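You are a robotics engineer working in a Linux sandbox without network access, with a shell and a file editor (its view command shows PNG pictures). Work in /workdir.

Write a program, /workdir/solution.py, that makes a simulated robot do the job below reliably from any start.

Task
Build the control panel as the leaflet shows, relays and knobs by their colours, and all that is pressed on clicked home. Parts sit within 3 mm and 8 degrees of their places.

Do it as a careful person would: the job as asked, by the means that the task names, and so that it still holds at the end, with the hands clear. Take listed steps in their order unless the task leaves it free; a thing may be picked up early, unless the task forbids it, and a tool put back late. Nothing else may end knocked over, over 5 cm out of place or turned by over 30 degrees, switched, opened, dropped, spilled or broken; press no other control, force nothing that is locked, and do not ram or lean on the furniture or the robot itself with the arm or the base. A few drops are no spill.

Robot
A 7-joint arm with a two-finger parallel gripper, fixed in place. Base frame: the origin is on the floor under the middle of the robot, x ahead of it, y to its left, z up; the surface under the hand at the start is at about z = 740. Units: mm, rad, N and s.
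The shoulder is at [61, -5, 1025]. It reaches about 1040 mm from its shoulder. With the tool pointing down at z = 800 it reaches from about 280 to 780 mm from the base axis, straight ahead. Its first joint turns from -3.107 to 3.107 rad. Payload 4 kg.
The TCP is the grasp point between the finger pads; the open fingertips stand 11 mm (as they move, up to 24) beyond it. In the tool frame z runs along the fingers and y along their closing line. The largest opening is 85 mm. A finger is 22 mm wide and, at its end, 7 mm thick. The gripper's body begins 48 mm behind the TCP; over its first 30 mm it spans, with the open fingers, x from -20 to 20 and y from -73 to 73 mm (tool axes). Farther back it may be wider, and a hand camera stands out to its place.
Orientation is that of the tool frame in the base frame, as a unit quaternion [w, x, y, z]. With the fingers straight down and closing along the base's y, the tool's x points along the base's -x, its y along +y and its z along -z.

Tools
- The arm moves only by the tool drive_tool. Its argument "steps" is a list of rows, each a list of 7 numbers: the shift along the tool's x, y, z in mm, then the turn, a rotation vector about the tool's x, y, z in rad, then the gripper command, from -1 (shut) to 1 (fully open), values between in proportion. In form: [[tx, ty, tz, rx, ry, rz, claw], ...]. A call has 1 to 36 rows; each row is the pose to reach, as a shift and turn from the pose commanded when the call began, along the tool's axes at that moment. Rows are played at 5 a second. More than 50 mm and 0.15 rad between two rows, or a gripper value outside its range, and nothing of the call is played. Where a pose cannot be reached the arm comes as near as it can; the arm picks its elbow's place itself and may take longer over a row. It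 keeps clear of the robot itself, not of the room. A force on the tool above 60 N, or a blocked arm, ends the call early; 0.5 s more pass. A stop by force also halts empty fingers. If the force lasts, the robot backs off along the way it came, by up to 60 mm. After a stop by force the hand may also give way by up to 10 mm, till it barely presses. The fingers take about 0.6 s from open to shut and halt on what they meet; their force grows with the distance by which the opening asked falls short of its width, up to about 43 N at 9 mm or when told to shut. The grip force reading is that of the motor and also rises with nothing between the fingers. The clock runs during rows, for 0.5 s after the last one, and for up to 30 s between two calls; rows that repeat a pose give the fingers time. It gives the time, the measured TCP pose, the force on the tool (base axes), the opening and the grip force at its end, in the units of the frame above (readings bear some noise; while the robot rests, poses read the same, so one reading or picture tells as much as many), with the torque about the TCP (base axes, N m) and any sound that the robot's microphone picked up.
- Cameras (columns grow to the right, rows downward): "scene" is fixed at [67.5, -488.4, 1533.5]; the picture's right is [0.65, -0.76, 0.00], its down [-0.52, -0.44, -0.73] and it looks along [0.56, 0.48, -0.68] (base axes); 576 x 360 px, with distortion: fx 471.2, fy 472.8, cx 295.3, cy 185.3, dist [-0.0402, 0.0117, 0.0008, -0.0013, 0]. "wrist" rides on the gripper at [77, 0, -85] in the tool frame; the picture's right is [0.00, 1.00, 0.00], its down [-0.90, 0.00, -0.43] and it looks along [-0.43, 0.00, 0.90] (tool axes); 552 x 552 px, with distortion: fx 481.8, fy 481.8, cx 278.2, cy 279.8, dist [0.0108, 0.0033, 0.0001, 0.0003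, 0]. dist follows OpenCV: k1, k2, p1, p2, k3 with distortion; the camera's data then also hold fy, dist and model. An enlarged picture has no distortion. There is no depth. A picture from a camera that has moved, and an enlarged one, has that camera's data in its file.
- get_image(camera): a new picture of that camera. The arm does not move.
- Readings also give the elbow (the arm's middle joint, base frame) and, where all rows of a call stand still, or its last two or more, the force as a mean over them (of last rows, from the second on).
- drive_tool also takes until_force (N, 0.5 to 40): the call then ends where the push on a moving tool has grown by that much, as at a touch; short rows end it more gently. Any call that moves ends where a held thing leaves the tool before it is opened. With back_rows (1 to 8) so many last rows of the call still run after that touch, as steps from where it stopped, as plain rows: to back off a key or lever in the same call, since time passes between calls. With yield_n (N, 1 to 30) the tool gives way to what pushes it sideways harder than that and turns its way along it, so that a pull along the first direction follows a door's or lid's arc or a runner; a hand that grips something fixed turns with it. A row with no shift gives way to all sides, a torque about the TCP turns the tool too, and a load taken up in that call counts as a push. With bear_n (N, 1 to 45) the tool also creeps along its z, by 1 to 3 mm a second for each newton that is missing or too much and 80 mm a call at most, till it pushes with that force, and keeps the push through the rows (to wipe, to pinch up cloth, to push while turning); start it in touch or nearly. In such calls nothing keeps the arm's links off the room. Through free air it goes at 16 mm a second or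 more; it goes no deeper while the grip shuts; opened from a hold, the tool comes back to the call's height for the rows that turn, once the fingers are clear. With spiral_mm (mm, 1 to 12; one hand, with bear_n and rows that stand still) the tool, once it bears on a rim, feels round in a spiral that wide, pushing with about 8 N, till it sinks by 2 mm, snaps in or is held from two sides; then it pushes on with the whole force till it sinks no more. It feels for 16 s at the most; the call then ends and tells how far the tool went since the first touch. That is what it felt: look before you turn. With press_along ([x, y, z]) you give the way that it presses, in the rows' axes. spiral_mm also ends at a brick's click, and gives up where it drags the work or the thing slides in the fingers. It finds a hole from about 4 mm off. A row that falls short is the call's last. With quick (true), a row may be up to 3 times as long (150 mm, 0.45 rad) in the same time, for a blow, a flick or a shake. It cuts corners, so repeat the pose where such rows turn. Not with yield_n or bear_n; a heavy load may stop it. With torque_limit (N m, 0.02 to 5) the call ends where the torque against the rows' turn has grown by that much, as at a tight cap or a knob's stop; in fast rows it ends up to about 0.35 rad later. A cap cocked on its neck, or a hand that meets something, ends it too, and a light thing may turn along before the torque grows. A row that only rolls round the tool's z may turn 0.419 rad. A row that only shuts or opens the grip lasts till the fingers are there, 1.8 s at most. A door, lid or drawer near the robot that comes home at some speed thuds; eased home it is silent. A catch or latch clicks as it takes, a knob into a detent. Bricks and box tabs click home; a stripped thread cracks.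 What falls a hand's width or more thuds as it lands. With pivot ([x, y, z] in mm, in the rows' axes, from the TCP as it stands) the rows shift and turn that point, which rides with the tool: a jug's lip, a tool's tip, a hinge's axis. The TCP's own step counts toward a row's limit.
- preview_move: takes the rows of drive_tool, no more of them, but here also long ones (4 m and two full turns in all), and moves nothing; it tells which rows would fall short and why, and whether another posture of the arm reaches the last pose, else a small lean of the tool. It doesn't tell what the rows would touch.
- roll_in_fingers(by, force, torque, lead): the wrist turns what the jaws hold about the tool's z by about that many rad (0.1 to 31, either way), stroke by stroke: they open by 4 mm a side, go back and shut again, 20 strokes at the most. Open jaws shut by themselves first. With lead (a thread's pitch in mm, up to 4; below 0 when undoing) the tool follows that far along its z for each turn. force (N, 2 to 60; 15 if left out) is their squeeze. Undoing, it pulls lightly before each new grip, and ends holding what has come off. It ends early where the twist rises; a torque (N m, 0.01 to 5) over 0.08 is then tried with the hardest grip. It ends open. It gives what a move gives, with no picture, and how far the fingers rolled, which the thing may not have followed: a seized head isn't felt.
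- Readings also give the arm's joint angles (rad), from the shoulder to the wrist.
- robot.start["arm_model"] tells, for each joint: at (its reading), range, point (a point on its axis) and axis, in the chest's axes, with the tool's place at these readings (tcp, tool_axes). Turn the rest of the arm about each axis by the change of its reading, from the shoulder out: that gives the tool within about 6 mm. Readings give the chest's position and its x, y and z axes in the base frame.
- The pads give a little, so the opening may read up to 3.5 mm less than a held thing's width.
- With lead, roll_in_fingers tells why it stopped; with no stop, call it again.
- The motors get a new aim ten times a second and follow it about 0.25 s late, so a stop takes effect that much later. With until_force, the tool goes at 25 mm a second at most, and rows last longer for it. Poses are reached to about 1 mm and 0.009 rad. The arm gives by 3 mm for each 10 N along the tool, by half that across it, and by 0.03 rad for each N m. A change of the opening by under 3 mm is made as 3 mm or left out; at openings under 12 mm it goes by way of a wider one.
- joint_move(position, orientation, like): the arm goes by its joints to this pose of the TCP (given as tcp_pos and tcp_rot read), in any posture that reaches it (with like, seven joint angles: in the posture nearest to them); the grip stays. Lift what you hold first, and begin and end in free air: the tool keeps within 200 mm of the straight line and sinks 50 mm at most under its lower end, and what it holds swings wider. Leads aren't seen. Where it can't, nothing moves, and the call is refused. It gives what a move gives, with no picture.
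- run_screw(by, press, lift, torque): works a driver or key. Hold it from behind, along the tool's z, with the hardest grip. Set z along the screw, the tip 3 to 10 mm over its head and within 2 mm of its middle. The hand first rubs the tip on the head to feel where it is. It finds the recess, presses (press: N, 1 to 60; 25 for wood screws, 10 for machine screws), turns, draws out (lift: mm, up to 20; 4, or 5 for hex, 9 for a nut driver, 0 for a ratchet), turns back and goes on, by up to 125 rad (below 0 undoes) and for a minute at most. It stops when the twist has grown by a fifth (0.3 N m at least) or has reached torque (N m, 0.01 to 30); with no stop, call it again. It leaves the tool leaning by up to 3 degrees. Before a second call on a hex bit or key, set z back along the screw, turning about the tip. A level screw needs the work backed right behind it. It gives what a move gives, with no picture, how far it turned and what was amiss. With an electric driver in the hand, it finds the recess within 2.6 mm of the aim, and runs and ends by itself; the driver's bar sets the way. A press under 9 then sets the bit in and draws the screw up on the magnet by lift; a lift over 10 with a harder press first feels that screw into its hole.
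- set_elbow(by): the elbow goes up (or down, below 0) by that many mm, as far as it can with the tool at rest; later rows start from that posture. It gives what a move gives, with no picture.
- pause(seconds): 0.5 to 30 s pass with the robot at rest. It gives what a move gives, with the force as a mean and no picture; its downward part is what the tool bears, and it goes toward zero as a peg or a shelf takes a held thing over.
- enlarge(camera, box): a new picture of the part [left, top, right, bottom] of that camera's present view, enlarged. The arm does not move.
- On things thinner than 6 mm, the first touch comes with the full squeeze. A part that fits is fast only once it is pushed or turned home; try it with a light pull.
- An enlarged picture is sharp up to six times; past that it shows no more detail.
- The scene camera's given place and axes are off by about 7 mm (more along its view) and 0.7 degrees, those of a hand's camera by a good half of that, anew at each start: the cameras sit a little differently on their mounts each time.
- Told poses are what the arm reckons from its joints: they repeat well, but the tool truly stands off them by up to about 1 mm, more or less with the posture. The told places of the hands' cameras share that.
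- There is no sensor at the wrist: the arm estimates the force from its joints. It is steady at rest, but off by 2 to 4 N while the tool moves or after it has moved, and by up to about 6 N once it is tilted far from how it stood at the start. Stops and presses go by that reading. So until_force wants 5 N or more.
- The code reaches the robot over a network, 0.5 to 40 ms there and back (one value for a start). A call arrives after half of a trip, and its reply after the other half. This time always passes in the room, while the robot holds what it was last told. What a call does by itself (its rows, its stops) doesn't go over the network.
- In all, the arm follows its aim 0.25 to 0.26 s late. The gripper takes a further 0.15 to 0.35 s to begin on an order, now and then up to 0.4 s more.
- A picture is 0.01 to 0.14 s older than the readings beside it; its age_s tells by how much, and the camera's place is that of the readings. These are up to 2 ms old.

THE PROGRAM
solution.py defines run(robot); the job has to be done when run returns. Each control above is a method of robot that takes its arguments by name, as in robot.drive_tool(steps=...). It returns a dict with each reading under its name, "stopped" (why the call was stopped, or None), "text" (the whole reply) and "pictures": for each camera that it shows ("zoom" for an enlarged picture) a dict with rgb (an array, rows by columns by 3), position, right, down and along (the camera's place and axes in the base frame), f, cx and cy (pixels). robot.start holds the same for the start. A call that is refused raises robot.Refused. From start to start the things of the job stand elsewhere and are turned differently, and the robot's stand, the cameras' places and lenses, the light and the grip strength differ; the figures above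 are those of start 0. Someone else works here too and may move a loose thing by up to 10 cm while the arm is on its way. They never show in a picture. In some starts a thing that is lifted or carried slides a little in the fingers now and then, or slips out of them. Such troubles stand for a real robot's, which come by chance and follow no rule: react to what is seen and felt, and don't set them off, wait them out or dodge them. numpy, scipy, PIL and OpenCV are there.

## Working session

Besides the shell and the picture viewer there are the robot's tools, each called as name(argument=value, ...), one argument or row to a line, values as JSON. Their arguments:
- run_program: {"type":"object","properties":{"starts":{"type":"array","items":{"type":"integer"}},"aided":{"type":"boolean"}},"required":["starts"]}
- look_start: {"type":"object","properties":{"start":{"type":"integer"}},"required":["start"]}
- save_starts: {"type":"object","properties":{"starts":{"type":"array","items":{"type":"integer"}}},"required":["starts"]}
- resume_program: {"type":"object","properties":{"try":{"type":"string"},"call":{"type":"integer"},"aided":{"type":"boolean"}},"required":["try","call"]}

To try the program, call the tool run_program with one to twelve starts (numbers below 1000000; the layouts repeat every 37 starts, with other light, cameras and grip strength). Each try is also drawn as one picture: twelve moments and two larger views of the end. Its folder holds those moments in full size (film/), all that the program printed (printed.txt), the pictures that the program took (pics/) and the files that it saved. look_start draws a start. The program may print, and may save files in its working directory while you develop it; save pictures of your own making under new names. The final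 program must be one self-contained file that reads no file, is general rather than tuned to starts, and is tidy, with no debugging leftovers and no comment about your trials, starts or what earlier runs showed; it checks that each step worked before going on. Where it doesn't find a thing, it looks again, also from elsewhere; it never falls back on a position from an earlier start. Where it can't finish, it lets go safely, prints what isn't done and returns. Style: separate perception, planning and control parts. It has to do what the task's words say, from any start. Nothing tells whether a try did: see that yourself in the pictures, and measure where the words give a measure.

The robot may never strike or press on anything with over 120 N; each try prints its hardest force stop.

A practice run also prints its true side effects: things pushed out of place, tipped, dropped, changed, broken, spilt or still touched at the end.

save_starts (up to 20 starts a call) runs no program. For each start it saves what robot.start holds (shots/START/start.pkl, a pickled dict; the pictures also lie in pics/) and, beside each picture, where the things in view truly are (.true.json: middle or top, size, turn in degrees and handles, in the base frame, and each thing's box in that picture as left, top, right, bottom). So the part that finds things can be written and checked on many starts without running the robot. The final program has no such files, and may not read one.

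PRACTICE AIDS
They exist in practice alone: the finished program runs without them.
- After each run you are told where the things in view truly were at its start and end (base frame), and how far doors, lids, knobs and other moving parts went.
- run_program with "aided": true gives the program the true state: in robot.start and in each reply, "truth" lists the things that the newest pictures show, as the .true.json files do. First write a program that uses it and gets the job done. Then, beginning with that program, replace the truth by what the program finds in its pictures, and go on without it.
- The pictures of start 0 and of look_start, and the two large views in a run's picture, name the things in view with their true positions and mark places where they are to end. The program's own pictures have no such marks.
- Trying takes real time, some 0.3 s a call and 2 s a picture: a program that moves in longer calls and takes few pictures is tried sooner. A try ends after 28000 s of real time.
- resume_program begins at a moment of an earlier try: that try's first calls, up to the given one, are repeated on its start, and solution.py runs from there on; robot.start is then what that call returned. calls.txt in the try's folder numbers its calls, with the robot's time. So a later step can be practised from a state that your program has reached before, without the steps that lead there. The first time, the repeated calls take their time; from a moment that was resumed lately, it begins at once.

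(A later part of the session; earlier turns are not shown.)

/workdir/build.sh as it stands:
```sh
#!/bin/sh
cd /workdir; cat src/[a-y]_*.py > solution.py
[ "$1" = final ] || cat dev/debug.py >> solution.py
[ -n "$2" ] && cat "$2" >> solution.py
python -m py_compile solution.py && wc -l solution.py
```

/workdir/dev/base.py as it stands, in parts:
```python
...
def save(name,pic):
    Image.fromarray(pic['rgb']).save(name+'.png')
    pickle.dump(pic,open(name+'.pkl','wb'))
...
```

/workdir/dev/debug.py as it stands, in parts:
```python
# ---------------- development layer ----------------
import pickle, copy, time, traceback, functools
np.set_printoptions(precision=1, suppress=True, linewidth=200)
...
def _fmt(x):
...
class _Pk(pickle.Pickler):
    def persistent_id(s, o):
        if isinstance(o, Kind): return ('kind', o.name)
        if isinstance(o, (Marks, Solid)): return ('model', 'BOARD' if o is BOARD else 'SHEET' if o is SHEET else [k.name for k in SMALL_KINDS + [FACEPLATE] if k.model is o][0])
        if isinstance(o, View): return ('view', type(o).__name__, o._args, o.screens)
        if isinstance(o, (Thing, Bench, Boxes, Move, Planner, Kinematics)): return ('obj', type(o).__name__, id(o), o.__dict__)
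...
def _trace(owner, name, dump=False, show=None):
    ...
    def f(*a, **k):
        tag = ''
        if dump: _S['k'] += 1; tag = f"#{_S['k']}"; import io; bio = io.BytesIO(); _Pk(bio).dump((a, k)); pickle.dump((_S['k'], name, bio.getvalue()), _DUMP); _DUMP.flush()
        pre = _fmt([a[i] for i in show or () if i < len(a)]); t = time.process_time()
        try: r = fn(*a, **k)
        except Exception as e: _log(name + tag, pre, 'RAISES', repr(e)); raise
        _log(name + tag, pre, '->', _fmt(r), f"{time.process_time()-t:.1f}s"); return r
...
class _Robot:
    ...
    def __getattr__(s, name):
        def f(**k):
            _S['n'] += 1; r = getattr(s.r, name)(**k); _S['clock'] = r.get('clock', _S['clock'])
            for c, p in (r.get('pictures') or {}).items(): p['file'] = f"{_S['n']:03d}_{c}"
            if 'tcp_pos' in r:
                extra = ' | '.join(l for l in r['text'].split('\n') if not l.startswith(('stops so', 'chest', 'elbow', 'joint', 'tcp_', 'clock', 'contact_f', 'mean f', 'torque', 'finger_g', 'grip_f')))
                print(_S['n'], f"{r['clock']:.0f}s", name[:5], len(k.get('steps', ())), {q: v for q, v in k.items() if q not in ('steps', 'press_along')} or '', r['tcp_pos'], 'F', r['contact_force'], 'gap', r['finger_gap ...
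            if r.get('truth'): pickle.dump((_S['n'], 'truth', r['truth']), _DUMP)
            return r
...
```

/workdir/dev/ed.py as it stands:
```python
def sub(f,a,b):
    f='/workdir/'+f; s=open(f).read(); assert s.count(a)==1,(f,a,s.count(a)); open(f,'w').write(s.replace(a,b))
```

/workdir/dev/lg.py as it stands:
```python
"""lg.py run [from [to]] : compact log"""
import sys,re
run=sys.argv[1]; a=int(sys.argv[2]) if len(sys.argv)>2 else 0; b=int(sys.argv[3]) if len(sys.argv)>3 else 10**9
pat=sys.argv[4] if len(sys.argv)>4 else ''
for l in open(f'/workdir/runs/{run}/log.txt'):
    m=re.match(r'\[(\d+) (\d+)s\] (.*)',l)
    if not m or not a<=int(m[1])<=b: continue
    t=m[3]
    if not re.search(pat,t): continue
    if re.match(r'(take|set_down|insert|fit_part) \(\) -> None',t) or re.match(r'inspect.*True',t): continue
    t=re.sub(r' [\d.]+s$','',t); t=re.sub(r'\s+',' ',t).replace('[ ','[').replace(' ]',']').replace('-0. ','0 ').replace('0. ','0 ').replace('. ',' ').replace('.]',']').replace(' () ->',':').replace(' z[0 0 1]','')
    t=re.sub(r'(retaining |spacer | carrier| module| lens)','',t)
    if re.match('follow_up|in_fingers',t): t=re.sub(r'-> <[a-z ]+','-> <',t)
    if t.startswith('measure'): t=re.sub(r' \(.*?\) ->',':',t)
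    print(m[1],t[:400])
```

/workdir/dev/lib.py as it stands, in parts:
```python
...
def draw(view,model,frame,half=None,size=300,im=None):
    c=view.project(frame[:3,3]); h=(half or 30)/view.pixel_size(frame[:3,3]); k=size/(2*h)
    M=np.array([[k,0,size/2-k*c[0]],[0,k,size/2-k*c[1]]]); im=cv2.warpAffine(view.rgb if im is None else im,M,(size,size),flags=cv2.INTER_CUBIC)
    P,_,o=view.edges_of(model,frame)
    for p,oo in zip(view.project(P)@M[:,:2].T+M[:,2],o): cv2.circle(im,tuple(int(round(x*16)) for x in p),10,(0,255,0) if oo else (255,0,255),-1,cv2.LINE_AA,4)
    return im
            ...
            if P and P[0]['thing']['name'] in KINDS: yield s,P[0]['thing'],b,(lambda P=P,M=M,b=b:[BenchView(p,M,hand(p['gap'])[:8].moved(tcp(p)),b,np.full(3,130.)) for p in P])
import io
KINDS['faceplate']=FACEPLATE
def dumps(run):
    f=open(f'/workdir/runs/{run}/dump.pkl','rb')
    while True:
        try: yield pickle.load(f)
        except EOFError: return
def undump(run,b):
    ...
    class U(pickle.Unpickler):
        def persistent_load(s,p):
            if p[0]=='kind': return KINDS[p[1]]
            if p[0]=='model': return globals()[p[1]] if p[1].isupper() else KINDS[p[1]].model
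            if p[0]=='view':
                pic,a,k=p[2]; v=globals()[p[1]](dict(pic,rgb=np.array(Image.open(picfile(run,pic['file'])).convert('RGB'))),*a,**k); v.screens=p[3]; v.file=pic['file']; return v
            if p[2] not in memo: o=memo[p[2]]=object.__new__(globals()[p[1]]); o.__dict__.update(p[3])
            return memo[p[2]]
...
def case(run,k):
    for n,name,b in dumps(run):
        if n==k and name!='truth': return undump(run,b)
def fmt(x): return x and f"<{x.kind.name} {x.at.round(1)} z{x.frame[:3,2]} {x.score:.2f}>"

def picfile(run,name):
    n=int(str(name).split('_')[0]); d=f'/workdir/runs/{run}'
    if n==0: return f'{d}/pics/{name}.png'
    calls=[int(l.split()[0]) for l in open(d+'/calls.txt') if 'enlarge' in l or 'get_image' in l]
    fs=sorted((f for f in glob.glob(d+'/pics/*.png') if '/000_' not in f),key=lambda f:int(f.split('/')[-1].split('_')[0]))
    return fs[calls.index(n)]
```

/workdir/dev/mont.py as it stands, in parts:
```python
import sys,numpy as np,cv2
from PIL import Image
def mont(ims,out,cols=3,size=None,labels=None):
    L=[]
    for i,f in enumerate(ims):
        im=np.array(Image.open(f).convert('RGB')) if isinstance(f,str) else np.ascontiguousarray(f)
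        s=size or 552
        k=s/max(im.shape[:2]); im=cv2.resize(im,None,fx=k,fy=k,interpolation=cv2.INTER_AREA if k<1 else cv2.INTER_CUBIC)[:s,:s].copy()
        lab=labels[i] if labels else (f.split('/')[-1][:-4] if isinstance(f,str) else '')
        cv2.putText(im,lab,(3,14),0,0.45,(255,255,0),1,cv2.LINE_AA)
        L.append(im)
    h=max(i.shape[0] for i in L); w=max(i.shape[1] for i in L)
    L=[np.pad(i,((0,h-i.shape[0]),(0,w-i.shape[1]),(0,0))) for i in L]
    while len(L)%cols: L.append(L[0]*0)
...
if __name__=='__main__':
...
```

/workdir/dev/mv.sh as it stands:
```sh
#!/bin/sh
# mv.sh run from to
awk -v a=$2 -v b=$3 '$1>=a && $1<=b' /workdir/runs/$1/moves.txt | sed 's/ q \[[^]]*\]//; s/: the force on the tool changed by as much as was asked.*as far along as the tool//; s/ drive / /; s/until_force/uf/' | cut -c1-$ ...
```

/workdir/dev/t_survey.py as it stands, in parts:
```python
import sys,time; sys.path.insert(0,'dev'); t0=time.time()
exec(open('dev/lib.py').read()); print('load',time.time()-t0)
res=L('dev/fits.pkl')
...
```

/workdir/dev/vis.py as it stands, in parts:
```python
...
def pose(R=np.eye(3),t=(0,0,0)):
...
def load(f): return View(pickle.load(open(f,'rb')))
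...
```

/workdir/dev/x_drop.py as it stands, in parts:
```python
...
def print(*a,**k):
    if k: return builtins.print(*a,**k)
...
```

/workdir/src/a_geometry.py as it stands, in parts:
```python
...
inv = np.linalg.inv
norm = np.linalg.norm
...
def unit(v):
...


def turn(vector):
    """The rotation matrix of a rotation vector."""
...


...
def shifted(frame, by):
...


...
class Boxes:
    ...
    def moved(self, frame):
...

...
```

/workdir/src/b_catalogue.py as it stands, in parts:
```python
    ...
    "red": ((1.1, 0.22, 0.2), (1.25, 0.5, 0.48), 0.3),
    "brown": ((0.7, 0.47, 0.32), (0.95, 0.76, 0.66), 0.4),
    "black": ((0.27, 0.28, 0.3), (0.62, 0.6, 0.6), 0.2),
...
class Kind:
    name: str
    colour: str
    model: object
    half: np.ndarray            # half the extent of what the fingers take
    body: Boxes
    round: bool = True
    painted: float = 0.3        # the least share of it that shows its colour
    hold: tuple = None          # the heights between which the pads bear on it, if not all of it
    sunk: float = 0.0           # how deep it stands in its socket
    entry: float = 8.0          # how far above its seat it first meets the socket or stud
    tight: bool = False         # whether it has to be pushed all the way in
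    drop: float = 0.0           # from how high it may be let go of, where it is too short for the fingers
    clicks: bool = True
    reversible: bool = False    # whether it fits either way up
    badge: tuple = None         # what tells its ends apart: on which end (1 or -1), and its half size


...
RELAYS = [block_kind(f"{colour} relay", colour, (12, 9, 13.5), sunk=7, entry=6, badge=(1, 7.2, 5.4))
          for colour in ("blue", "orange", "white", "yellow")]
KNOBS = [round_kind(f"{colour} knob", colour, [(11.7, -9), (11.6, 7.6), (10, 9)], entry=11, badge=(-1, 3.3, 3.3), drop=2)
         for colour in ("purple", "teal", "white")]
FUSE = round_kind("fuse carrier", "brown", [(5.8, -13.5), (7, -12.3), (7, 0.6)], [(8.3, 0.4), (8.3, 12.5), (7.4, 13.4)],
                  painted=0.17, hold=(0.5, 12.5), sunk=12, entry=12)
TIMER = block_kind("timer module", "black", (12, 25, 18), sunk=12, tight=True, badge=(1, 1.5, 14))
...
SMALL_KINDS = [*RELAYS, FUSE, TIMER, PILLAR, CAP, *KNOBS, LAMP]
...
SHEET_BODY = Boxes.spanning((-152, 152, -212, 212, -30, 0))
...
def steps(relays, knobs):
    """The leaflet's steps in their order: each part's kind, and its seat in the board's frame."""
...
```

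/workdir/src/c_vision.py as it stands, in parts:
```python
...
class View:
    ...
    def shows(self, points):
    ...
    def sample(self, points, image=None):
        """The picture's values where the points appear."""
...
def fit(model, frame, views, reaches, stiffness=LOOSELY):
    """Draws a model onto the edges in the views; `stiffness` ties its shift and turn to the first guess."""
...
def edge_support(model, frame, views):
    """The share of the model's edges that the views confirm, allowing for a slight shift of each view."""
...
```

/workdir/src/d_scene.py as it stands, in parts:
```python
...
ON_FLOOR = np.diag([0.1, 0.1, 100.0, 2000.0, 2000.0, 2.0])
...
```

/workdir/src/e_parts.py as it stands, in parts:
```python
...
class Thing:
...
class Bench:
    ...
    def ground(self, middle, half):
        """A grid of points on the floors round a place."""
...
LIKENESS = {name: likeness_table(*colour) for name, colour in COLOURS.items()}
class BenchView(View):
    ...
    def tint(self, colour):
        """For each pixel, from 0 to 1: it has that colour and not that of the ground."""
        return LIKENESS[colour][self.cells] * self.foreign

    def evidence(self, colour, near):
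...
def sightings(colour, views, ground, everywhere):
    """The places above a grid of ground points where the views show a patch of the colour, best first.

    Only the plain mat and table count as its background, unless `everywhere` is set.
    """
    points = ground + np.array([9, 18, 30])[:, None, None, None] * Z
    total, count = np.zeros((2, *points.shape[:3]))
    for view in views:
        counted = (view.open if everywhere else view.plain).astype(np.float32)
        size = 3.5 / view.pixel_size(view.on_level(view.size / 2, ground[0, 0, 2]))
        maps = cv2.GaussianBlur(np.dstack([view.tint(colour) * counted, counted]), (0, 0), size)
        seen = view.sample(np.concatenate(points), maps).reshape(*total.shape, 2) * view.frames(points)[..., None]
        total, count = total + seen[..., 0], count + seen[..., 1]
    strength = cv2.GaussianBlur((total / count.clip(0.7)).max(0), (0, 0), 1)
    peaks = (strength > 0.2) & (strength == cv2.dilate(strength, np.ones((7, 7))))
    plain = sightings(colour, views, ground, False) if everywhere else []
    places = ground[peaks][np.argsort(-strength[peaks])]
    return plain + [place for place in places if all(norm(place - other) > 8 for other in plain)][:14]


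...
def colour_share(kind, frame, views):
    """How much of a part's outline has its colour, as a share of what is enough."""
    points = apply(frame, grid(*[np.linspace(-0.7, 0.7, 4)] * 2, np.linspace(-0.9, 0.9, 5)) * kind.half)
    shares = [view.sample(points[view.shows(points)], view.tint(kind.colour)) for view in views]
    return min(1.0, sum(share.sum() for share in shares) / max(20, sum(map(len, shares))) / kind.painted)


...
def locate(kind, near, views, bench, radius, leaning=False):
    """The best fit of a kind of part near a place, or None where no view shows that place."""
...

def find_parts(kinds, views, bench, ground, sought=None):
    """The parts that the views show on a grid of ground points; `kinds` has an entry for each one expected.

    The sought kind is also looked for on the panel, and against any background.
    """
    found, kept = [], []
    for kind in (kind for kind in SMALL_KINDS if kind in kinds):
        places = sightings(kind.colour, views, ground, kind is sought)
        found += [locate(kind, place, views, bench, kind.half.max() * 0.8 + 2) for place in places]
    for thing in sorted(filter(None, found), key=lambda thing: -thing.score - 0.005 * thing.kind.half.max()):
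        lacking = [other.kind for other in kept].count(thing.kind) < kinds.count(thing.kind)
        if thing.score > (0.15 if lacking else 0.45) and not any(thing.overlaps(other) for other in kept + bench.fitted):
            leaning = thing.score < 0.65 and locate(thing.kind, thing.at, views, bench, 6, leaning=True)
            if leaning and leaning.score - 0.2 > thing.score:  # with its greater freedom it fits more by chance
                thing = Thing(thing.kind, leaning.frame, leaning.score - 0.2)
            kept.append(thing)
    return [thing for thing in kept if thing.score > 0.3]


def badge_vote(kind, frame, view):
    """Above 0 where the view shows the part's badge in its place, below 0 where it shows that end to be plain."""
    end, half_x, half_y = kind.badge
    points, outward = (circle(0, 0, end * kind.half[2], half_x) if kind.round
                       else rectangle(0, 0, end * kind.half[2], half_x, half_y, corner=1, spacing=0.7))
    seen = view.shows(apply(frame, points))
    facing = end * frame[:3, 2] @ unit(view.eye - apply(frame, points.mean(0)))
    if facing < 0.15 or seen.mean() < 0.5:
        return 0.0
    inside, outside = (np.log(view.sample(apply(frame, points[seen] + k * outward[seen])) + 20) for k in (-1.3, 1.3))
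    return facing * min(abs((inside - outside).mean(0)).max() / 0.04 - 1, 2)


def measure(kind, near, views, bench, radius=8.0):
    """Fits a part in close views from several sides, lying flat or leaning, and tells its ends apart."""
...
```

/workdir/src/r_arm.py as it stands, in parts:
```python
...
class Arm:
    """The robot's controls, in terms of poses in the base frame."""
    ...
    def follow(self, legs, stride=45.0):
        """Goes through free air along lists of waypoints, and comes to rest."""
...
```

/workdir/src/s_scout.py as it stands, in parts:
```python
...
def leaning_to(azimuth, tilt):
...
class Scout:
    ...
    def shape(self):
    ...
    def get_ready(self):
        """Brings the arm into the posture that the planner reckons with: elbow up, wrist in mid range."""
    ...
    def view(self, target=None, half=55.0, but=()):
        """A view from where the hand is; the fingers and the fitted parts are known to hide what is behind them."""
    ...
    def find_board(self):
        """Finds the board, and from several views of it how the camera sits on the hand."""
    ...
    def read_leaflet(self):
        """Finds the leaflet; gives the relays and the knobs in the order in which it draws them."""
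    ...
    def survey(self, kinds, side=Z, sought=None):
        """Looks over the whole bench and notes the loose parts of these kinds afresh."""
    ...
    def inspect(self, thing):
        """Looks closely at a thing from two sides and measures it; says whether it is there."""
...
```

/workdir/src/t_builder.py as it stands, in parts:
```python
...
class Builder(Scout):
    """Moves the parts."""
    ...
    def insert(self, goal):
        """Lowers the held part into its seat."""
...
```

```bash
cd /workdir && python dev/lg.py 027_start26 436 780 'inspect.*False|measure|next_move|RAISES' | cut -c1-130 | awk 'NR<=62'
```

```text
436 fit_part () RAISES Trouble('DROP')
441 measure#121: None
441 inspect (<fuse [631.8 250.7 781.6] 0.93>) -> False
461 measure#126: <fuse [678.8 483.3 771.2] z[-0.04 -1 -0] 0.16>
461 inspect (<fuse [682.9 489.7 771.2] z[-1 -0.04 -0] 0.53>) -> False
465 measure#128: <fuse [642 337.4 778.2] z[0.21 -0.39 -0.9] 0.30>
465 inspect (<fuse [644.8 333 776.3] z[0 0 -1] 0.49>) -> False
469 measure#130: <fuse [736.1 117.5 753.5] z[0 0 -1] 0.83>
469 next_move#131: <move 15/15 w17+12 c3.3 hold[1.7 0 17] to[548.7 -36 763.5] up-1 fits=False>
488 measure#135: <fuse [549.6 -36.3 762.9] z[0 0 -1] 0.67>
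490 measure#137: <fuse [549.6 -36.3 763.5] z[0 0 -1] 0.59>
492 measure#139: <fuse [549.7 -36.2 763.5] z[0 0 -1] 0.58>
492 inspect (<fuse [549 -36.1 763] z[0 0 -1] 0.83>) -> False
512 measure#144: <fuse [731 172.6 748.4] z[0.98 -0.22 0] 0.87>
512 next_move#145: <move 8/7 w17+12 c4.2 hold[2.4 0 19.9] to[578.7 -36 758.4] up0 fits=False>
531 measure#149: <fuse [578.9 -36.8 758.4] z[0 -1 0] 0.93>
531 next_move#150: <move 52/37 w17+12 c5.1 hold[-3 0 24.5] to[578.7 -36 763.6] up1 fits=False>
550 measure#154: <fuse [579.2 -35.6 763.6] 0.93>
550 next_move#155: <move 0/0 w17+12 c2.0 hold[-2 0 26] to[623.5 129.1 781.6] up1 fits=True>
583 measure#161: None
583 inspect (<fuse [773.4 634.9 748.4] z[-1 -0.01 0] 0.49>) -> False
603 measure#166: None
603 inspect (<fuse [765.9 641.3 748.4] z[0.07 1 0] 0.59>) -> False
623 measure#171: <fuse [810.4 635.3 748.4] z[-1 0.08 -0] 0.23>
623 inspect (<fuse [816.2 643.7 748.4] z[-0.91 -0.41 -0] 0.33>) -> False
643 measure#176: None
643 inspect (<fuse [708.8 635.7 748.4] z[1 0.07 0] 0.51>) -> False
643 install (fuse) RAISES Missing('no fuse is to be found')
647 measure#178: <timer [523.4 -178.9 762.1] z[0.18 -0.98 0] 0.92>
647 next_move#179: <move 38/52 w50+12 c4.1 hold[2 0 18.3] to[548.7 -36 768.1] up1 fits=False>
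667 measure#183: <timer [557.9 -35.4 787.6] z[1 0.01 -0] 0.50>
669 measure#185: <timer [557.8 -35.6 787.6] z[-1 0 0.01] 0.54>
671 measure#187: <timer [557.8 -35.5 787.6] z[-1 0 0.01] 0.53>
671 inspect (<timer [550.7 -36.6 778.4] 0.92>) -> False
691 measure#192: <timer [332.9 -194.6 752.4] z[0.11 0.45 -0.89] 0.33>
691 inspect (<timer [323.1 -175.5 752.1] z[0 1 0] 0.50>) -> False
695 measure#194: None
695 inspect (<timer [330.3 -20.3 752.1] z[1 0.01 -0] 0.48>) -> False
699 measure#196: None
699 inspect (<timer [322.8 238.8 758.1] 0.47>) -> False
703 measure#198: <timer [332.4 -257.4 773.3] z[0.06 -0.56 -0.83] 0.41>
703 inspect (<timer [336.3 -276.4 765.1] z[-0.01 -1 0] 0.45>) -> False
723 measure#203: <timer [313.7 531.8 769.5] z[-0.2 -0.08 0.98] 0.25>
723 inspect (<timer [328.9 529.5 765.1] z[1 0.01 -0] 0.70>) -> False
727 measure#205: None
727 inspect (<timer [328.6 165.4 765.1] z[0.47 0.88 -0] 0.69>) -> False
731 measure#207: <timer [333.3 290.1 763.6] z[0.05 0.4 -0.92] 0.52>
733 measure#209: <timer [332.3 222.2 765.1] z[-0.01 -1 0] 0.39>
733 inspect (<timer [335 270.3 765.1] z[-0.01 -1 -0] 0.69>) -> False
737 measure#211: None
737 inspect (<timer [334.9 431.7 765.1] z[0 -1 0] 0.64>) -> False
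741 measure#213: None
741 inspect (<timer [335.2 201.9 765.1] z[0 -1 0] 0.64>) -> False
745 measure#215: None
745 inspect (<timer [334.8 -113.4 758.1] 0.61>) -> False
749 measure#217: <timer [333.3 42.3 759.5] z[0 0.99 -0.11] 0.52>
751 measure#219: <timer [272.6 -22.1 771.6] z[-0.91 0.42 -0.03] 0.29>
751 inspect (<timer [335.4 -11.6 758.1] 0.55>) -> False
755 measure#221: <timer [281.8 -280.4 765.2] z[0.5 -0.87 0] 0.29>
755 inspect (<timer [334.9 -272.3 758.1] 0.53>) -> False
775 measure#226: None
775 inspect (<timer [330.2 -249.3 752.1] z[1 0 -0] 0.50>) -> False
```

```bash
cd /workdir && python dev/lg.py 027_start26 853 890 | cut -c1-170; dev/mv.sh 027_start26 858 876 150; python dev/lg.py 027_start26 1429 1446 | cut -c1-170;  dev/mv.sh 027_start26 1438 1445 150
```

```text
857 find_parts#251: (<pillar [494.5 225.8 757] z[-0.07 1 0.01] 0.79>)
857 measure#252: <pillar [494.7 225.7 757.6] z[-0.07 1 0] 0.97>
857 next_move#253: <move 60/30 w15+5 c7.4 hold[0 0 32.4] to[548.7 -36 767] up1 fits=False>
859 follow_up#254 (<pillar [494.7 225.7 757.6] z[-0.07 1 0] 0.97>) -> <[493.8 226.1 757.6] z[-0.07 1 0] 0.97>
865 in_fingers#255 (<pillar [493.6 226.1 757.6] z[-0.07 1 0] 0.97>) -> <[493.7 225.9 757.6] z[-0.07 1 0] 0.85>
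868 set_down () RAISES Trouble('stopped in row 3: the force on the tool passed its limit at 80 N (the readings are from after the stop); the commanded pose is now the mea
880 find_parts#256: (<pillar [491.8 254 757.6] z[0.07 -1 0] 0.93>)
880 measure#257: <pillar [491.8 254 757.6] z[0.07 -1 0] 0.92>
880 next_move#258: <move 38/53 w15+12 c5.5 hold[2.1 0 24] to[548.7 -36 767] up-1 fits=False>
882 follow_up#259 (<pillar [491.8 254 757.6] z[0.07 -1 0] 0.92>) -> <[491.9 254 757.6] z[0.07 -1 0] 0.99>
888 in_fingers#260 (<pillar [492.5 254 757.6] z[0.08 -1 0] 0.92>) -> <[492.4 255.9 757.6] z[0.08 -1 -0.01] 0.94>
858 1651s 23  [490.3, 283.8, 790.9] F [2.3, 0.7, -2.3] gap 20.1 
860 1651s 1  [489.3, 284.6, 790.9] F [2.6, 0.8, -1.7] gap 20.1 
861 1652s 1  [489.4, 284.6, 791.0] F [2.6, 0.8, -1.7] gap 20.1 
862 1654s 8 {'uf': 8.0} [492.1, 257.5, 776.6] F [0.3, 0.3, 0.8] gap 20.1 
863 1655s 3 {'uf': 8.0} [491.5, 253.9, 774.0] F [1.5, 0.7, 0.6] gap 20.1 
864 1657s 3  [491.7, 253.8, 773.1] F [1.5, 0.8, 0.7] gap 14.1 
866 1658s 4  [491.6, 253.6, 788.6] F [0.3, 0.0, -1.8] gap 14.1 
867 1665s 29  [566.0, -23.8, 836.0] F [2.4, 4.0, 44.2] gap 14.1 
868 1666s 5  [571.2, -21.8, 832.8] F [0.5, 3.1, 4.7] gap 13.7 stopped in row 3: the force on the tool passed its limit at 80 N (the readings are from 
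869 1667s 3  [570.8, -21.8, 832.8] F [-0.6, 2.7, 2.5] gap 13.7 
870 1668s 4  [569.7, -21.8, 846.7] F [0.3, 1.1, -0.4] gap 13.7 
871 1674s 27  [492.3, 253.7, 788.5] F [1.0, 2.1, -0.2] gap 13.7 
872 1676s 4 {'uf': 6} [492.0, 254.3, 775.1] F [0.6, 1.6, 0.5] gap 13.7 
873 1678s 8 {'uf': 6} [492.2, 254.9, 773.4] F [0.7, 3.4, 1.4] gap 13.7 stopped in row 8 got
874 1679s 1  [491.7, 254.4, 773.4] F [0.9, 3.2, 0.9] gap 13.7 
875 1680s 3  [491.7, 254.4, 773.4] F [2.1, 1.9, 0.2] gap 22.0 
876 1682s 5  [489.1, 284.3, 791.0] F [1.7, 1.7, -1.9] gap 22.0 
1432 find_parts#401: (<lamp [673.3 53.1 757.6] z[-0.15 0.99 0] 0.86>)
1432 measure#402: <lamp [673.3 53.1 757.6] z[-0.15 0.99 0] 0.86>
1432 next_move#403: <move 8/0 w20+12 c4.5 hold[0 0 21.1] to[548.7 -51 757.5] up-0 fits=False>
1434 follow_up#404 (<lamp [673.3 53.1 757.6] z[-0.15 0.99 0] 0.86>) -> <[673.5 53 757.6] z[-0.15 0.99 0] 0.76>
1440 in_fingers#405 (<lamp [673.6 52.6 757.6] z[-0.15 0.99 -0] 0.86>) -> <[674 52.6 757.6] z[-0.15 0.99 -0] 0.93>
1442 set_down () RAISES Trouble('stopped in row 29: the force on the tool passed its limit at 65 N (the readings are from after the stop); the commanded pose is now the m
1438 2573s 3 {'uf': 8.0} [676.2, 53.1, 778.7] F [-0.7, 2.0, 0.6] gap 31.9 
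1439 2574s 3  [676.2, 53.0, 778.7] F [-0.9, 2.0, 0.1] gap 20.1 
1441 2576s 4  [676.4, 53.6, 793.5] F [-0.9, 1.8, 0.0] gap 20.1 
1442 2582s 29  [562.2, -59.1, 831.6] F [-1.4, 1.9, 0.6] gap 20.9 stopped in row 29: the force on the tool passed its limit at 65 N (the readings are f
1443 2583s 3  [562.3, -60.1, 831.5] F [-1.4, 1.5, 1.7] gap 20.9 
1444 2584s 4  [562.5, -59.4, 846.7] F [-0.9, 3.3, 0.6] gap 20.9 
1445 2590s 27  [675.4, 53.3, 794.9] F [-1.0, 1.7, 1.9] gap 20.5 
```

```bash
cd /workdir && python - <<'EOF'
import sys; sys.path.insert(0,'dev')
from ed import sub
sub('dev/debug.py',"""for c, p in (r.get('pictures') or {}).items(): p['file'] = f"{_S['n']:03d}_{c}"
""","""for c, p in (r.get('pictures') or {}).items():
                p['file'] = f"{_S['n']:03d}_{c}"
                with open(f"imgs{_S['n']//300}.pkl", 'ab') as fh: pickle.dump((p['file'], cv2.imencode('.jpg', p['rgb'][..., ::-1], [cv2.IMWRITE_JPEG_QUALITY, 98, cv2.IMWRITE_JPEG_SAMPLING_FACTOR, cv2.IMWRITE_JPEG_SAMPLING_FACTOR_444])[1]), fh)
""")
sub('dev/debug.py',"if r.get('truth'): pickle","if r.get('truth') and r.get('pictures'): pickle")
sub('dev/debug.py',"""        if isinstance(o, Kind): return""","""        if isinstance(o, np.ndarray) and o.size > 3000: return ('arr', zlib.compress(np.diff(o.round(2).astype(np.float32), axis=0, prepend=0).round(2).astype(np.float32).tobytes()), o.shape)
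        if isinstance(o, Kind): return""")
sub('dev/debug.py',"import pickle, copy,","import pickle, zlib, copy,")
sub('dev/debug.py',"bio.getvalue()), _DUMP); _DUMP.flush()\n","zlib.compress(bio.getvalue())), _DUMP); _DUMP.flush()\n")
sub('dev/lib.py',"            if p[0]=='kind'","            if p[0]=='arr': return np.frombuffer(zlib.decompress(p[1]),np.float32).reshape(p[2]).astype(float).cumsum(0)\n            if p[0]=='kind'")
sub('dev/lib.py',"import io\n","import io,zlib,functools\n")
sub('dev/lib.py',"    memo={}\n","    memo={}; b=zlib.decompress(b) if b[0]==0x78 else b\n")
sub('dev/lib.py',"np.array(Image.open(picfile(run,pic['file'])).convert('RGB'))","image(run,pic['file'])")
open('dev/lib.py','a').write('''
@functools.cache
def imgs(run):
    out={}
    for f in glob.glob(f'/workdir/runs/{run}/imgs*.pkl'):
        f=open(f,'rb')
        while True:
            try: k,v=pickle.load(f); out[k]=v
            except EOFError: break
    return out
def image(run,name):
    return cv2.imdecode(imgs(run)[name],1)[...,::-1].copy() if name in imgs(run) else np.array(Image.open(picfile(run,name)).convert('RGB'))
ln = lambda T: np.degrees(np.arccos(-T[2, 2].clip(-1, 1)))
def fm(x): return x and f"<move {ln(x.thing.frame@x.grip):.0f}/{ln(x.goal@x.grip):.0f} w{x.width:.0f}+{x.opening-x.width:.0f} c{x.cost:.1f} hold{inv(x.grip)[:3,3].round(1)} to{x.goal[:3,3].round()} up{x.goal[2,2]:.0f} fits={x.fits}>"
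''')
EOF
cat > /tmp/x1.py <<'EOF'
def _run(robot):
    b=Builder(robot); b.arm.opening=30; b.arm.follow([[shifted(b.arm.tool,150*Z)]]); b.get_ready(); b.find_board(); todo=steps(*b.read_leaflet())
    b.bench.fitted=[Thing(k,b.bench.board@s) for k,s in todo[:4]]; todo=todo[4:]
    for side in (Z,leaning_to(np.pi,0.4)):
        b.survey([k for k,_ in todo],side,FUSE); print(_fmt([t for t in b.bench.loose if t.kind is FUSE]))
    t=Thing(FUSE,pose(turn(np.pi*X),(549,-36,763))); print(b.inspect(t),_fmt(t))
_Arm=Arm.__init__
def _a(s,robot):
    for c in ('wrist','scene'): robot.start.setdefault('pictures',{})[c]=robot.get_image(camera=c)['pictures'][c]
    _Arm(s,robot)
Arm.__init__=_a
EOF
sed -n '/^_Arm=/,$p' /tmp/x1.py > dev/x_resume.py; ./build.sh dev /tmp/x1.py; dev/mv.sh 027_start26 482 486 100
```

```text
1699 solution.py
482 805s 1  [551.6, -30.2, 780.0] F [1.3, -0.9, 2.4] gap 16.7 
483 806s 3  [551.6, -30.3, 780.1] F [1.3, -1.5, 0.3] gap 24.3 
484 807s 5  [554.6, -21.4, 814.2] F [1.5, 0.7, -1.3] gap 24.3 
485 811s 17  [511.1, 38.1, 876.6] F [1.3, 1.2, 0.3] gap 24.3 
```

resume_program(
  try="027_start26",
  call=484,
  aided=true,
)

```text
start 26: the program ran to its end; ended at 866 s after 32 calls; force stops 0; side effects: none; picture: runs/028_start26/film.png
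truly, at the start (base frame, mm): spacer pillar middle [489.0, 159.0, 767.0], turned -126.0 degrees; spacer pillar middle [489.0, 572.0, 757.0], turned -17.0 degrees; spacer pillar middle [390.0, 177.0, 767.0], turned 10.0 degrees; spacer pillar middle [432.0, 573.0, 757.0], turned -89.0 degrees; faceplate middle [643.0, 429.0, 769.0], turned -90.0 degrees; blue relay middle [564.0, -17.0, 759.0], turned -44.0 degrees; orange relay middle [671.0, -78.0, 759.0], turned -179.0 degrees; white relay middle [637.0, -107.0, 759.0], turned -3.0 degrees; yellow relay middle [676.0, -167.0, 759.0], turned 156.0 degrees; fuse carrier middle [736.0, 118.0, 753.0], turned -7.0 degrees; fuse carrier middle [392.0, -78.0, 758.0], turned 118.0 degrees; timer module middle [523.0, -179.0, 762.0], turned 10.0 degrees; retaining cap middle [447.0, 239.0, 757.0], turned 155.0 degrees; retaining cap middle [423.0, 71.0, 757.0], turned -36.0 degrees; retaining cap middle [447.0, 361.0, 757.0], turned -20.0 degrees; retaining cap middle [408.0, 230.0, 757.0], turned -6.0 degrees
truly, at the end (base frame, mm): spacer pillar middle [489.0, 159.0, 767.0], turned -126.0 degrees; spacer pillar middle [489.0, 572.0, 757.0], turned -17.0 degrees; spacer pillar middle [390.0, 177.0, 767.0], turned 10.0 degrees; faceplate middle [643.0, 429.0, 769.0], turned -90.0 degrees; blue relay middle [577.0, 135.0, 784.0], turned -90.0 degrees; white relay middle [577.0, 91.0, 784.0], turned -90.0 degrees; fuse carrier middle [549.0, -36.0, 763.0], turned -127.0 degrees; timer module middle [523.0, -179.0, 762.0], turned 10.0 degrees; retaining cap middle [447.0, 239.0, 757.0], turned 155.0 degrees; retaining cap middle [423.0, 71.0, 757.0], turned -36.0 degrees; retaining cap middle [408.0, 230.0, 757.0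], turned -6.0 degrees; teal knob middle [431.0, -7.0, 759.0], turned -71.0 degrees; purple knob middle [461.0, -88.0, 759.0], turned 170.0 degrees; white knob middle [542.0, -122.0, 759.0], turned 116.0 degrees; panel chassis middle [581.0, 157.0, 783.0], turned -90.0 degrees; control panel board middle [551.0, 157.0, 750.0], turned -90.0 degrees
Traceback (most recent call last):
  File "solution.py", line 1686, in run
    try: _run(_Robot(robot))
         ~~~~^^^^^^^^^^^^^^^
  File "solution.py", line 1690, in _run
    b=Builder(robot); b.arm.opening=30; b.arm.follow([[shifted(b.arm.tool,150*Z)]]); b.get_ready(); b.find_board(); todo=steps(*b.read_leaflet())
                                                                                                    ~~~~~~~~~~~~^^
  File "solution.py", line 1349, in find_board
    raise Trouble("the board is not to be found")
<run_path>.Trouble: the board is not to be found

cpu 3
```

```bash
cd /workdir && cat > dev/res.py <<'EOF'
"""res.py RUN : prints override prelude with resumed(robot, done) -> builder, todo"""
import sys,re
log=open(f'/workdir/runs/{sys.argv[1]}/log.txt').read().split('\n')
i=[k for k,l in enumerate(log) if 'solve_mount' in l][-1]
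P=lambda l:[f"pose(turn(np.array({list(map(float,b.split()))})/57.3),{list(map(float,a.split()))})" for a,b in re.findall(r'\[([^\[\]]*)\]r\[(.*?)\]',l)]
m,b=P(log[i]); s=P([l for l in log[i:] if 'find_marks' in l][0])[0]
print(open('/workdir/dev/x_resume.py').read()+f'''
def resumed(robot,done,lift=0):
    b=Builder(robot); b.arm.opening=b.arm.gap; b.arm.mount={m}; b.bench.board={b}; b.bench.leaflet=SHEET_BODY.moved({s})
    R={{k.colour:k for k in RELAYS}}; K={{k.colour:k for k in KNOBS}}
    todo=steps([R[c] for c in ('orange','yellow','blue','white')],[K[c] for c in ('white','teal','purple')])
    b.bench.fitted=[Thing(k,b.bench.board@s) for i,(k,s) in enumerate(todo) if i in done]
    if lift: b.arm.follow([[shifted(b.arm.tool,lift*Z)]])
    return b,[x for i,x in enumerate(todo) if i not in done]
''')
EOF
(python dev/res.py 027_start26; cat <<'EOF'
def _run(robot):
    b,todo=resumed(robot,range(4),100)
    for side in (Z,leaning_to(np.pi,0.4)):
        b.survey([k for k,_ in todo],side,FUSE); print(_fmt([t for t in b.bench.loose if t.kind is FUSE]))
    t=Thing(FUSE,pose(turn(np.pi*X),(549,-36,763))); print(b.inspect(t),_fmt(t))
EOF
) > /tmp/x1.py; ./build.sh dev /tmp/x1.py; grep -n 'b.arm.mount=' /tmp/x1.py | cut -c1-330
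```

```text
1707 solution.py
8:    b=Builder(robot); b.arm.opening=b.arm.gap; b.arm.mount=pose(turn(np.array([-0.1, 0.4, -0.3])/57.3),[2.4, 0.8, 14.8]); b.bench.board=pose(turn(np.array([0.0, 0.0, 0.1])/57.3),[583.5, 157.0, 750.1]); b.bench.leaflet=SHEET_BODY.moved(pose(turn(np.array([0.1, -60.1, 0.3])/57.3),[825.3, 163.1, 875.7]))
```

resume_program(
  try="027_start26",
  call=484,
  aided=true,
)

```text
start 26: the program ran to its end; ended at 889 s after 43 calls; force stops 0; side effects: none; picture: runs/029_start26/film.png
truly, at the start (base frame, mm): spacer pillar middle [489.0, 159.0, 767.0], turned -126.0 degrees; spacer pillar middle [489.0, 572.0, 757.0], turned -17.0 degrees; spacer pillar middle [390.0, 177.0, 767.0], turned 10.0 degrees; spacer pillar middle [432.0, 573.0, 757.0], turned -89.0 degrees; faceplate middle [643.0, 429.0, 769.0], turned -90.0 degrees; blue relay middle [564.0, -17.0, 759.0], turned -44.0 degrees; orange relay middle [671.0, -78.0, 759.0], turned -179.0 degrees; white relay middle [637.0, -107.0, 759.0], turned -3.0 degrees; yellow relay middle [676.0, -167.0, 759.0], turned 156.0 degrees; fuse carrier middle [736.0, 118.0, 753.0], turned -7.0 degrees; fuse carrier middle [392.0, -78.0, 758.0], turned 118.0 degrees; timer module middle [523.0, -179.0, 762.0], turned 10.0 degrees; retaining cap middle [447.0, 239.0, 757.0], turned 155.0 degrees; retaining cap middle [423.0, 71.0, 757.0], turned -36.0 degrees; retaining cap middle [447.0, 361.0, 757.0], turned -20.0 degrees; retaining cap middle [408.0, 230.0, 757.0], turned -6.0 degrees
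truly, at the end (base frame, mm): spacer pillar middle [489.0, 159.0, 767.0], turned -126.0 degrees; spacer pillar middle [390.0, 177.0, 767.0], turned 10.0 degrees; blue relay middle [577.0, 135.0, 784.0], turned -90.0 degrees; orange relay middle [577.0, 223.0, 784.0], turned -90.0 degrees; white relay middle [577.0, 91.0, 784.0], turned -90.0 degrees; yellow relay middle [577.0, 179.0, 784.0], turned -90.0 degrees; fuse carrier middle [549.0, -36.0, 763.0], turned -127.0 degrees; fuse carrier middle [731.0, 173.0, 748.0], turned -103.0 degrees; timer module middle [523.0, -179.0, 762.0], turned 10.0 degrees; retaining cap middle [447.0, 239.0, 757.0], turned 155.0 degrees; retaining cap middle [423.0, 71.0, 757.0], turned -36.0 degrees; retaining cap middle [447.0, 361.0, 757.0], turned -20.0 degrees; retaining cap middle [408.0, 230.0, 757.0], turned -6.0 degrees; teal knob middle [431.0, -7.0, 759.0], turned -71.0 degrees; purple knob middle [461.0, -88.0, 759.0], turned 170.0 degrees; white knob middle [542.0, -122.0, 759.0], turned 116.0 degrees
(<fuse carrier [766.2 642.  748.4] z[ 0.07 -1.   -0.  ] 0.65> <fuse carrier [730.9 172.7 748.4] z[ 0.97 -0.24 -0.  ] 0.62> <fuse carrier [642.7 332.3 776.1] z[ 0.  0. -1.] 0.52>)
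(<fuse carrier [731.6 172.8 748.4] z[ 0.98 -0.22  0.  ] 0.47> <fuse carrier [642.4 333.3 776.4] z[-0. -0. -1.] 0.36>)
True <fuse carrier [549.4 -36.2 762.9] z[ 0. -0. -1.] 0.74>
cpu 30
```

```bash
cd /workdir && cat > /tmp/t5.py <<'EOF'
import sys; sys.path.insert(0,'dev'); exec(open('dev/lib.py').read())
run='029_start26'; D=[(n,name) for n,name,b in dumps(run) if name!='truth']; print(D)
f=pose(turn(np.pi*X),(549.4,-36.2,763.6)); V=[]
for n,name in D:
    if name=='find_parts':
        (kinds,views,bench,ground,ev),_=case(run,n)
        V+=[v for v in views if v.shows(f[None,:3,3])[0]]
        print(n,[p[:2].round() for p in sightings('brown',views,ground,True) if norm(p-f[:3,3])<30])
A=[];B=[]
for v in V[:8]:
    g=fit(FUSE.model,f,[v],(1,.7),ON_FLOOR)
    print(v.file,round(edge_support(FUSE.model,g,[v]),2),colour_share(FUSE,g,[v]))
    A.append(draw(v,FUSE.model,g,18,190)); B.append(draw(v,FUSE.model,g,18,190,np.dstack([v.tint('brown')*255,v.tint('brown')*255,v.foreign*255]).astype(np.uint8)))
Image.fromarray(np.vstack([np.hstack(A),np.hstack(B)])).save('view/a.png')
EOF
python /tmp/t5.py
```

```text
[(1, 'find_faceplate'), (2, 'find_marks'), (3, 'find_parts'), (4, 'find_faceplate'), (5, 'find_marks'), (6, 'find_parts'), (7, 'find_parts'), (8, 'measure'), (9, 'find_parts'), (10, 'measure'), (11, 'find_parts'), (12, 'measure')]
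3 []
6 []
7 []
9 []
11 []
005_wrist 0.73 0.3212677
007_wrist 0.77 0.10441787
017_wrist 0.74 0.07717354
023_wrist 0.84 0.43142095
033_wrist 0.74 0.047635756
035_wrist 0.77 0.42884955
037_zoom 0.92 0.8227484
039_zoom 0.84 0.5308933
```

View /workdir/view/a.png

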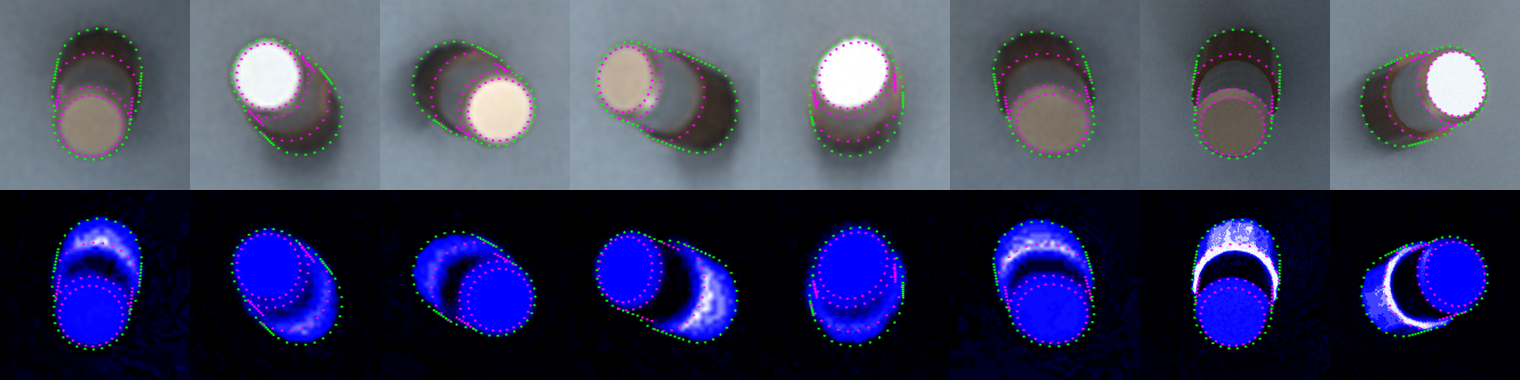

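```bash
cd /workdir && cat > dev/sc.py <<'EOF'
"""sc.py runs: lowest survey and accepted close-up scores by kind"""
import sys,re,collections
N={'spacer pillar':4,'retaining cap':4,'fuse carrier':2}
S=collections.defaultdict(list); C=collections.defaultdict(list); F=collections.defaultdict(list)
for run in sys.argv[1:]:
    L=open(f'/workdir/runs/{run}/log.txt').read().split('\n'); s=run.split('start')[1]
    f=[l for l in L if 'find_parts' in l]
    if not f: continue
    by=collections.defaultdict(list)
    for k,v in re.findall(r'<([a-z ]+) \[.*?\] z\[.*?\] ([\d.]+)>',f[0]): by[k].append(float(v))
    for k in by: S[k]+=[(v,s) for v in (sorted(by[k])[::-1]+[0]*4)[:N.get(k,1)]]
    for a,b in zip(L,L[1:]):
        m=re.search(r'measure.*-> <([a-z ]+) \[.* ([\d.]+)>',a)
        if m and 'inspect' in b: (C if 'True' in b else F)[m[1]].append((float(m[2]),s))
for k in sorted(S): print(f'{k:14}',*[f'{v}@{s}' for v,s in sorted(S[k])[:4]],'|',*[f'{v}@{s}' for v,s in sorted(C[k])[:4]],'| rejected',*[f'{v}@{s}' for v,s in sorted(F[k])[::-1][:3]])
EOF
python dev/sc.py $(ls runs | grep -E '^0(19|22|23|25)_')
cat > /tmp/t6.py <<'EOF'
import sys; sys.path.insert(0,'dev'); exec(open('dev/lib.py').read())
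(kind,near,views,bench),_=case('029_start26',12)
f=pose(turn(np.pi*X),(549.4,-36.2,763.6))
for v in views:
    d=unit((v.eye-f[:3,3])*[1,1,0]); print(v.white,[v.sample((f[:3,3]+8.3*d-h*Z)[None])[0]/v.white for h in (4,10)], v.sample((f[:3,3]+13.5*Z)[None])/v.white)
EOF
python /tmp/t6.py
```

```text
blue relay     0.63@9 0.66@2 0.71@12 0.71@21 | 0.81@3 0.82@13 0.84@23 0.84@26 | rejected
fuse carrier   0@21 0.52@26 0.53@26 0.54@17 | 0.82@2 0.82@8 0.83@13 0.83@3 | rejected 0.62@26 0.59@26 0.57@26
lamp lens      0.56@3 0.58@3 0.59@17 0.61@19 | 0.79@19 0.79@3 0.8@3 0.81@18 | rejected
orange relay   0.69@12 0.75@13 0.75@3 0.75@3 | 0.85@16 0.86@25 0.87@13 0.87@26 | rejected
purple knob    0.86@25 0.88@17 0.89@11 0.89@23 | 0.88@15 0.89@12 0.89@19 0.89@20 | rejected
retaining cap  0.5@21 0.54@21 0.76@19 0.76@3 | 0.83@3 0.86@3 0.86@3 0.86@3 | rejected
spacer pillar  0.66@11 0.66@21 0.67@21 0.67@25 | 0.8@8 0.86@11 0.88@12 0.89@11 | rejected
teal knob      0.82@20 0.83@11 0.85@6 0.86@16 | 0.86@19 0.86@23 0.87@11 0.88@26 | rejected
timer module   0.84@22 0.88@11 0.88@2 0.91@23 | 0.81@3 0.85@3 0.88@16 0.88@20 | rejected
white knob     0.72@11 0.73@21 0.73@23 0.74@3 | 0.82@2 0.83@16 0.83@19 0.83@26 | rejected 0.41@21 0.38@26 0.38@2
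white relay    0.67@22 0.68@20 0.69@3 0.7@14 | 0.8@3 0.83@13 0.83@3 0.83@3 | rejected 0.41@26
yellow relay   0.61@3 0.62@3 0.64@25 0.69@14 | 0.86@11 0.86@19 0.89@11 0.89@14 | rejected
[115.27 109.48 104.19] [array([0.33, 0.27, 0.24], dtype=float32), array([0.31, 0.26, 0.25], dtype=float32)] [[0.83 0.81 0.75]]
[148.89 139.86 130.95] [array([0.34, 0.3 , 0.3 ], dtype=float32), array([0.31, 0.29, 0.29], dtype=float32)] [[1.61 1.76 1.92]]
[147.9  140.14 131.57] [array([0.32, 0.28, 0.28], dtype=float32), array([0.31, 0.27, 0.27], dtype=float32)] [[0.94 0.92 0.9 ]]
[149.91 141.39 132.1 ] [array([0.38, 0.36, 0.37], dtype=float32), array([0.35, 0.36, 0.37], dtype=float32)] [[1.18 1.15 1.09]]
```

```bash
cd /workdir && cat > /tmp/e8.py <<'EOF'
import sys,re; sys.path.insert(0,'dev')
from ed import sub
sub('src/b_catalogue.py','''    painted: float = 0.3        # the least share of it that shows its colour
''','')
sub('src/b_catalogue.py','painted=0.17, ','')
sub('src/b_catalogue.py','(0.95, 0.76, 0.66), 0.4)','(0.95, 0.79, 0.71), 0.3)')
sub('src/e_parts.py','''        """For each pixel, from 0 to 1: it has that colour and not that of the ground."""
        return LIKENESS[colour][self.cells] * self.foreign
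''','''        """For each pixel, from 0 to 1: it has that colour (any, for None) and not that of the ground."""
        return LIKENESS[colour][self.cells] * self.foreign if colour else self.foreign
''')
sub('src/e_parts.py','''    plain = sightings(colour, views, ground, False) if everywhere else []
    places = ground[peaks][np.argsort(-strength[peaks])]
    return plain + [place for place in places if all(norm(place - other) > 8 for other in plain)][:14]
''','''    return ground[peaks][np.argsort(-strength[peaks])]
''')
sub('src/e_parts.py','''    shares = [view.sample(points[view.shows(points)], view.tint(kind.colour)) for view in views]
''','''    colour = None if kind is FUSE and frame[2, 2] < -0.95 else kind.colour  # on its head it shows mostly bare metal
    shares = [view.sample(points[view.shows(points)], view.tint(colour)) for view in views]
''')
sub('src/e_parts.py','/ kind.painted)','/ 0.3)')
s=open('src/e_parts.py').read()
a=s.index('def find_parts('); b=s.index('def badge_vote(')
s=s[:a]+'''def find_parts(kinds, views, bench, ground, sought=None):
    """The parts that the views show on a grid of ground points; `kinds` has an entry for each one expected.

    Each is looked for by its colour on the plain ground, then the sought kind on any ground,
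    and last what is still lacking by its shape.
    """
    def lacking(kind, least):
        return sum(thing.kind is kind and thing.score > least for thing in kept) < kinds.count(kind)

    kept = []
    for by_colour, everywhere in ((True, False), (True, True), (False, False)):
        found = []
        for kind in SMALL_KINDS:
            if kind is sought if everywhere else lacking(kind, 0.65):
                places = [place for place in sightings(kind.colour if by_colour else None, views, ground, everywhere)
                          if all(norm((place - thing.at)[:2]) > thing.kind.half.max() + 4 for thing in kept)]
                found += [locate(kind, place, views, bench, kind.half.max() * 0.8 + 2) for place in places[:14]]
        for thing in sorted(filter(None, found), key=lambda thing: -thing.score - 0.005 * thing.kind.half.max()):
            if thing.score > (0.15 if lacking(thing.kind, 0.6) else 0.45) and not any(map(thing.overlaps, kept + bench.fitted)):
                leaning = thing.score < 0.65 and locate(thing.kind, thing.at, views, bench, 6, leaning=True)
                if leaning and leaning.score - 0.2 > thing.score:  # with its greater freedom it fits more by chance
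                    thing = Thing(thing.kind, leaning.frame, leaning.score - 0.2)
                kept += [thing] * int(thing.score > 0.35)
    return kept


'''+s[b:]
open('src/e_parts.py','w').write(s)
EOF
python /tmp/e8.py; cat > /tmp/t7.py <<'EOF'
import sys; sys.path.insert(0,'dev'); exec(open('dev/lib.py').read())
run='029_start26'
for n in (3,6,7,9):
    a,_=case(run,n); t=time.time(); r=find_parts(*a); print(n,len(r),round(time.time()-t,1),[fmt(x) for x in r if x.kind is FUSE or x.score<0.65])
for n in (8,10,12):
    a,_=case(run,n); print(fmt(measure(*a)))
EOF
python /tmp/t7.py; cat dev/t_survey.py
```

```text
3 19 13.4 ['<fuse carrier [730.9 172.7 748.4] z[ 0.97 -0.24 -0.  ] 0.63>', '<spacer pillar [400.7 494.3 757.6] z[ 0.01 -1.   -0.  ] 0.51>', '<white knob [399.1 534.  758.4] z[-0.99  0.01  0.16] 0.56>', '<fuse carrier [766.2 642.  748.4] z[ 0.07 -1.   -0.  ] 0.65>', '<fuse carrier [ 412.3 -319.3  748.4] z[ 1.   -0.08  0.  ] 0.50>']
6 18 19.0 ['<retaining cap [549.5 -35.9 757.6] z[ 0.  0. -1.] 0.62>', '<lamp lens [673.9  53.  757.6] z[-0.1   0.99 -0.  ] 0.60>', '<spacer pillar [398.8 494.2 757.6] z[0. 1. 0.] 0.57>', '<fuse carrier [806.6 638.6 748.4] z[0.85 0.53 0.  ] 0.36>', '<fuse carrier [629.8  52.5 781.5] z[-0. -0. -1.] 0.44>', '<fuse carrier [731.5 172.9 748.4] z[ 0.98 -0.22  0.  ] 0.42>']
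7 1 0.3 ['<fuse carrier [549.4 -36.2 763.5] z[ 0. -0. -1.] 0.88>']
9 1 0.4 ['<fuse carrier [549.4 -36.2 763.5] z[ 0. -0. -1.] 0.91>']
<fuse carrier [549.4 -36.2 763.5] z[ 0. -0. -1.] 0.88>
<fuse carrier [549.4 -36.2 763.5] z[ 0. -0. -1.] 0.91>
<fuse carrier [549.4 -36.2 763.5] z[ 0. -0. -1.] 0.91>
import sys,time; sys.path.insert(0,'dev'); t0=time.time()
exec(open('dev/lib.py').read()); print('load',time.time()-t0)
res=L('dev/fits.pkl')
for s in sys.argv[1:]:
    d=f'runs/008_start{s}'; c=np.load(d+'/cal.npy'); M=twist(c[:6]); B=twist(c[6:12]*[1,1,1,0,0,1])
    b=Bench(B); b.leaflet=SHEET_BODY.moved(B@shifted(SHEET_STANCE,(242-12*(s=='5'),-20*(s=='5'),0))); b.loose=[Thing(FACEPLATE,B@pose(at=(60,272,21)))]
    t0=time.time(); V=[]
    for f in sorted(glob.glob(d+'/sur*.pkl')):
        p=L(f); T=pose(Rotation.from_quat(np.roll(p['tcp_rot'],-1)).as_matrix(),p['tcp_pos'])
        V.append(BenchView(p,M,hand(p['gap'])[:8].moved(T),b,np.full(3,130.)))
    t1=time.time()
    th=find_parts(SMALL_KINDS,V,b,apply(B,(10,0,0)),(250,480))
    print('start',s,round(t1-t0,1),round(time.time()-t1,1),len(th))
    tr=[r for r in res if r[0].endswith('start'+s)]; ok=[]
    for t in th:
        m=[r for r in tr if r[1]['name']==t.kind.name and norm(r[2][:3,3]-t.at)<4]
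        if m: ok.append(round(float(t.score),2)); tr=[r for r in tr if r is not m[0]]
        else: print('   extra',t.kind.name,t.at.round(),round(t.score,2))
    print('   ok',ok,'\n   missed',[(r[1]['name'],r[1]['centre'],r[1]['tilt']) for r in tr])
```

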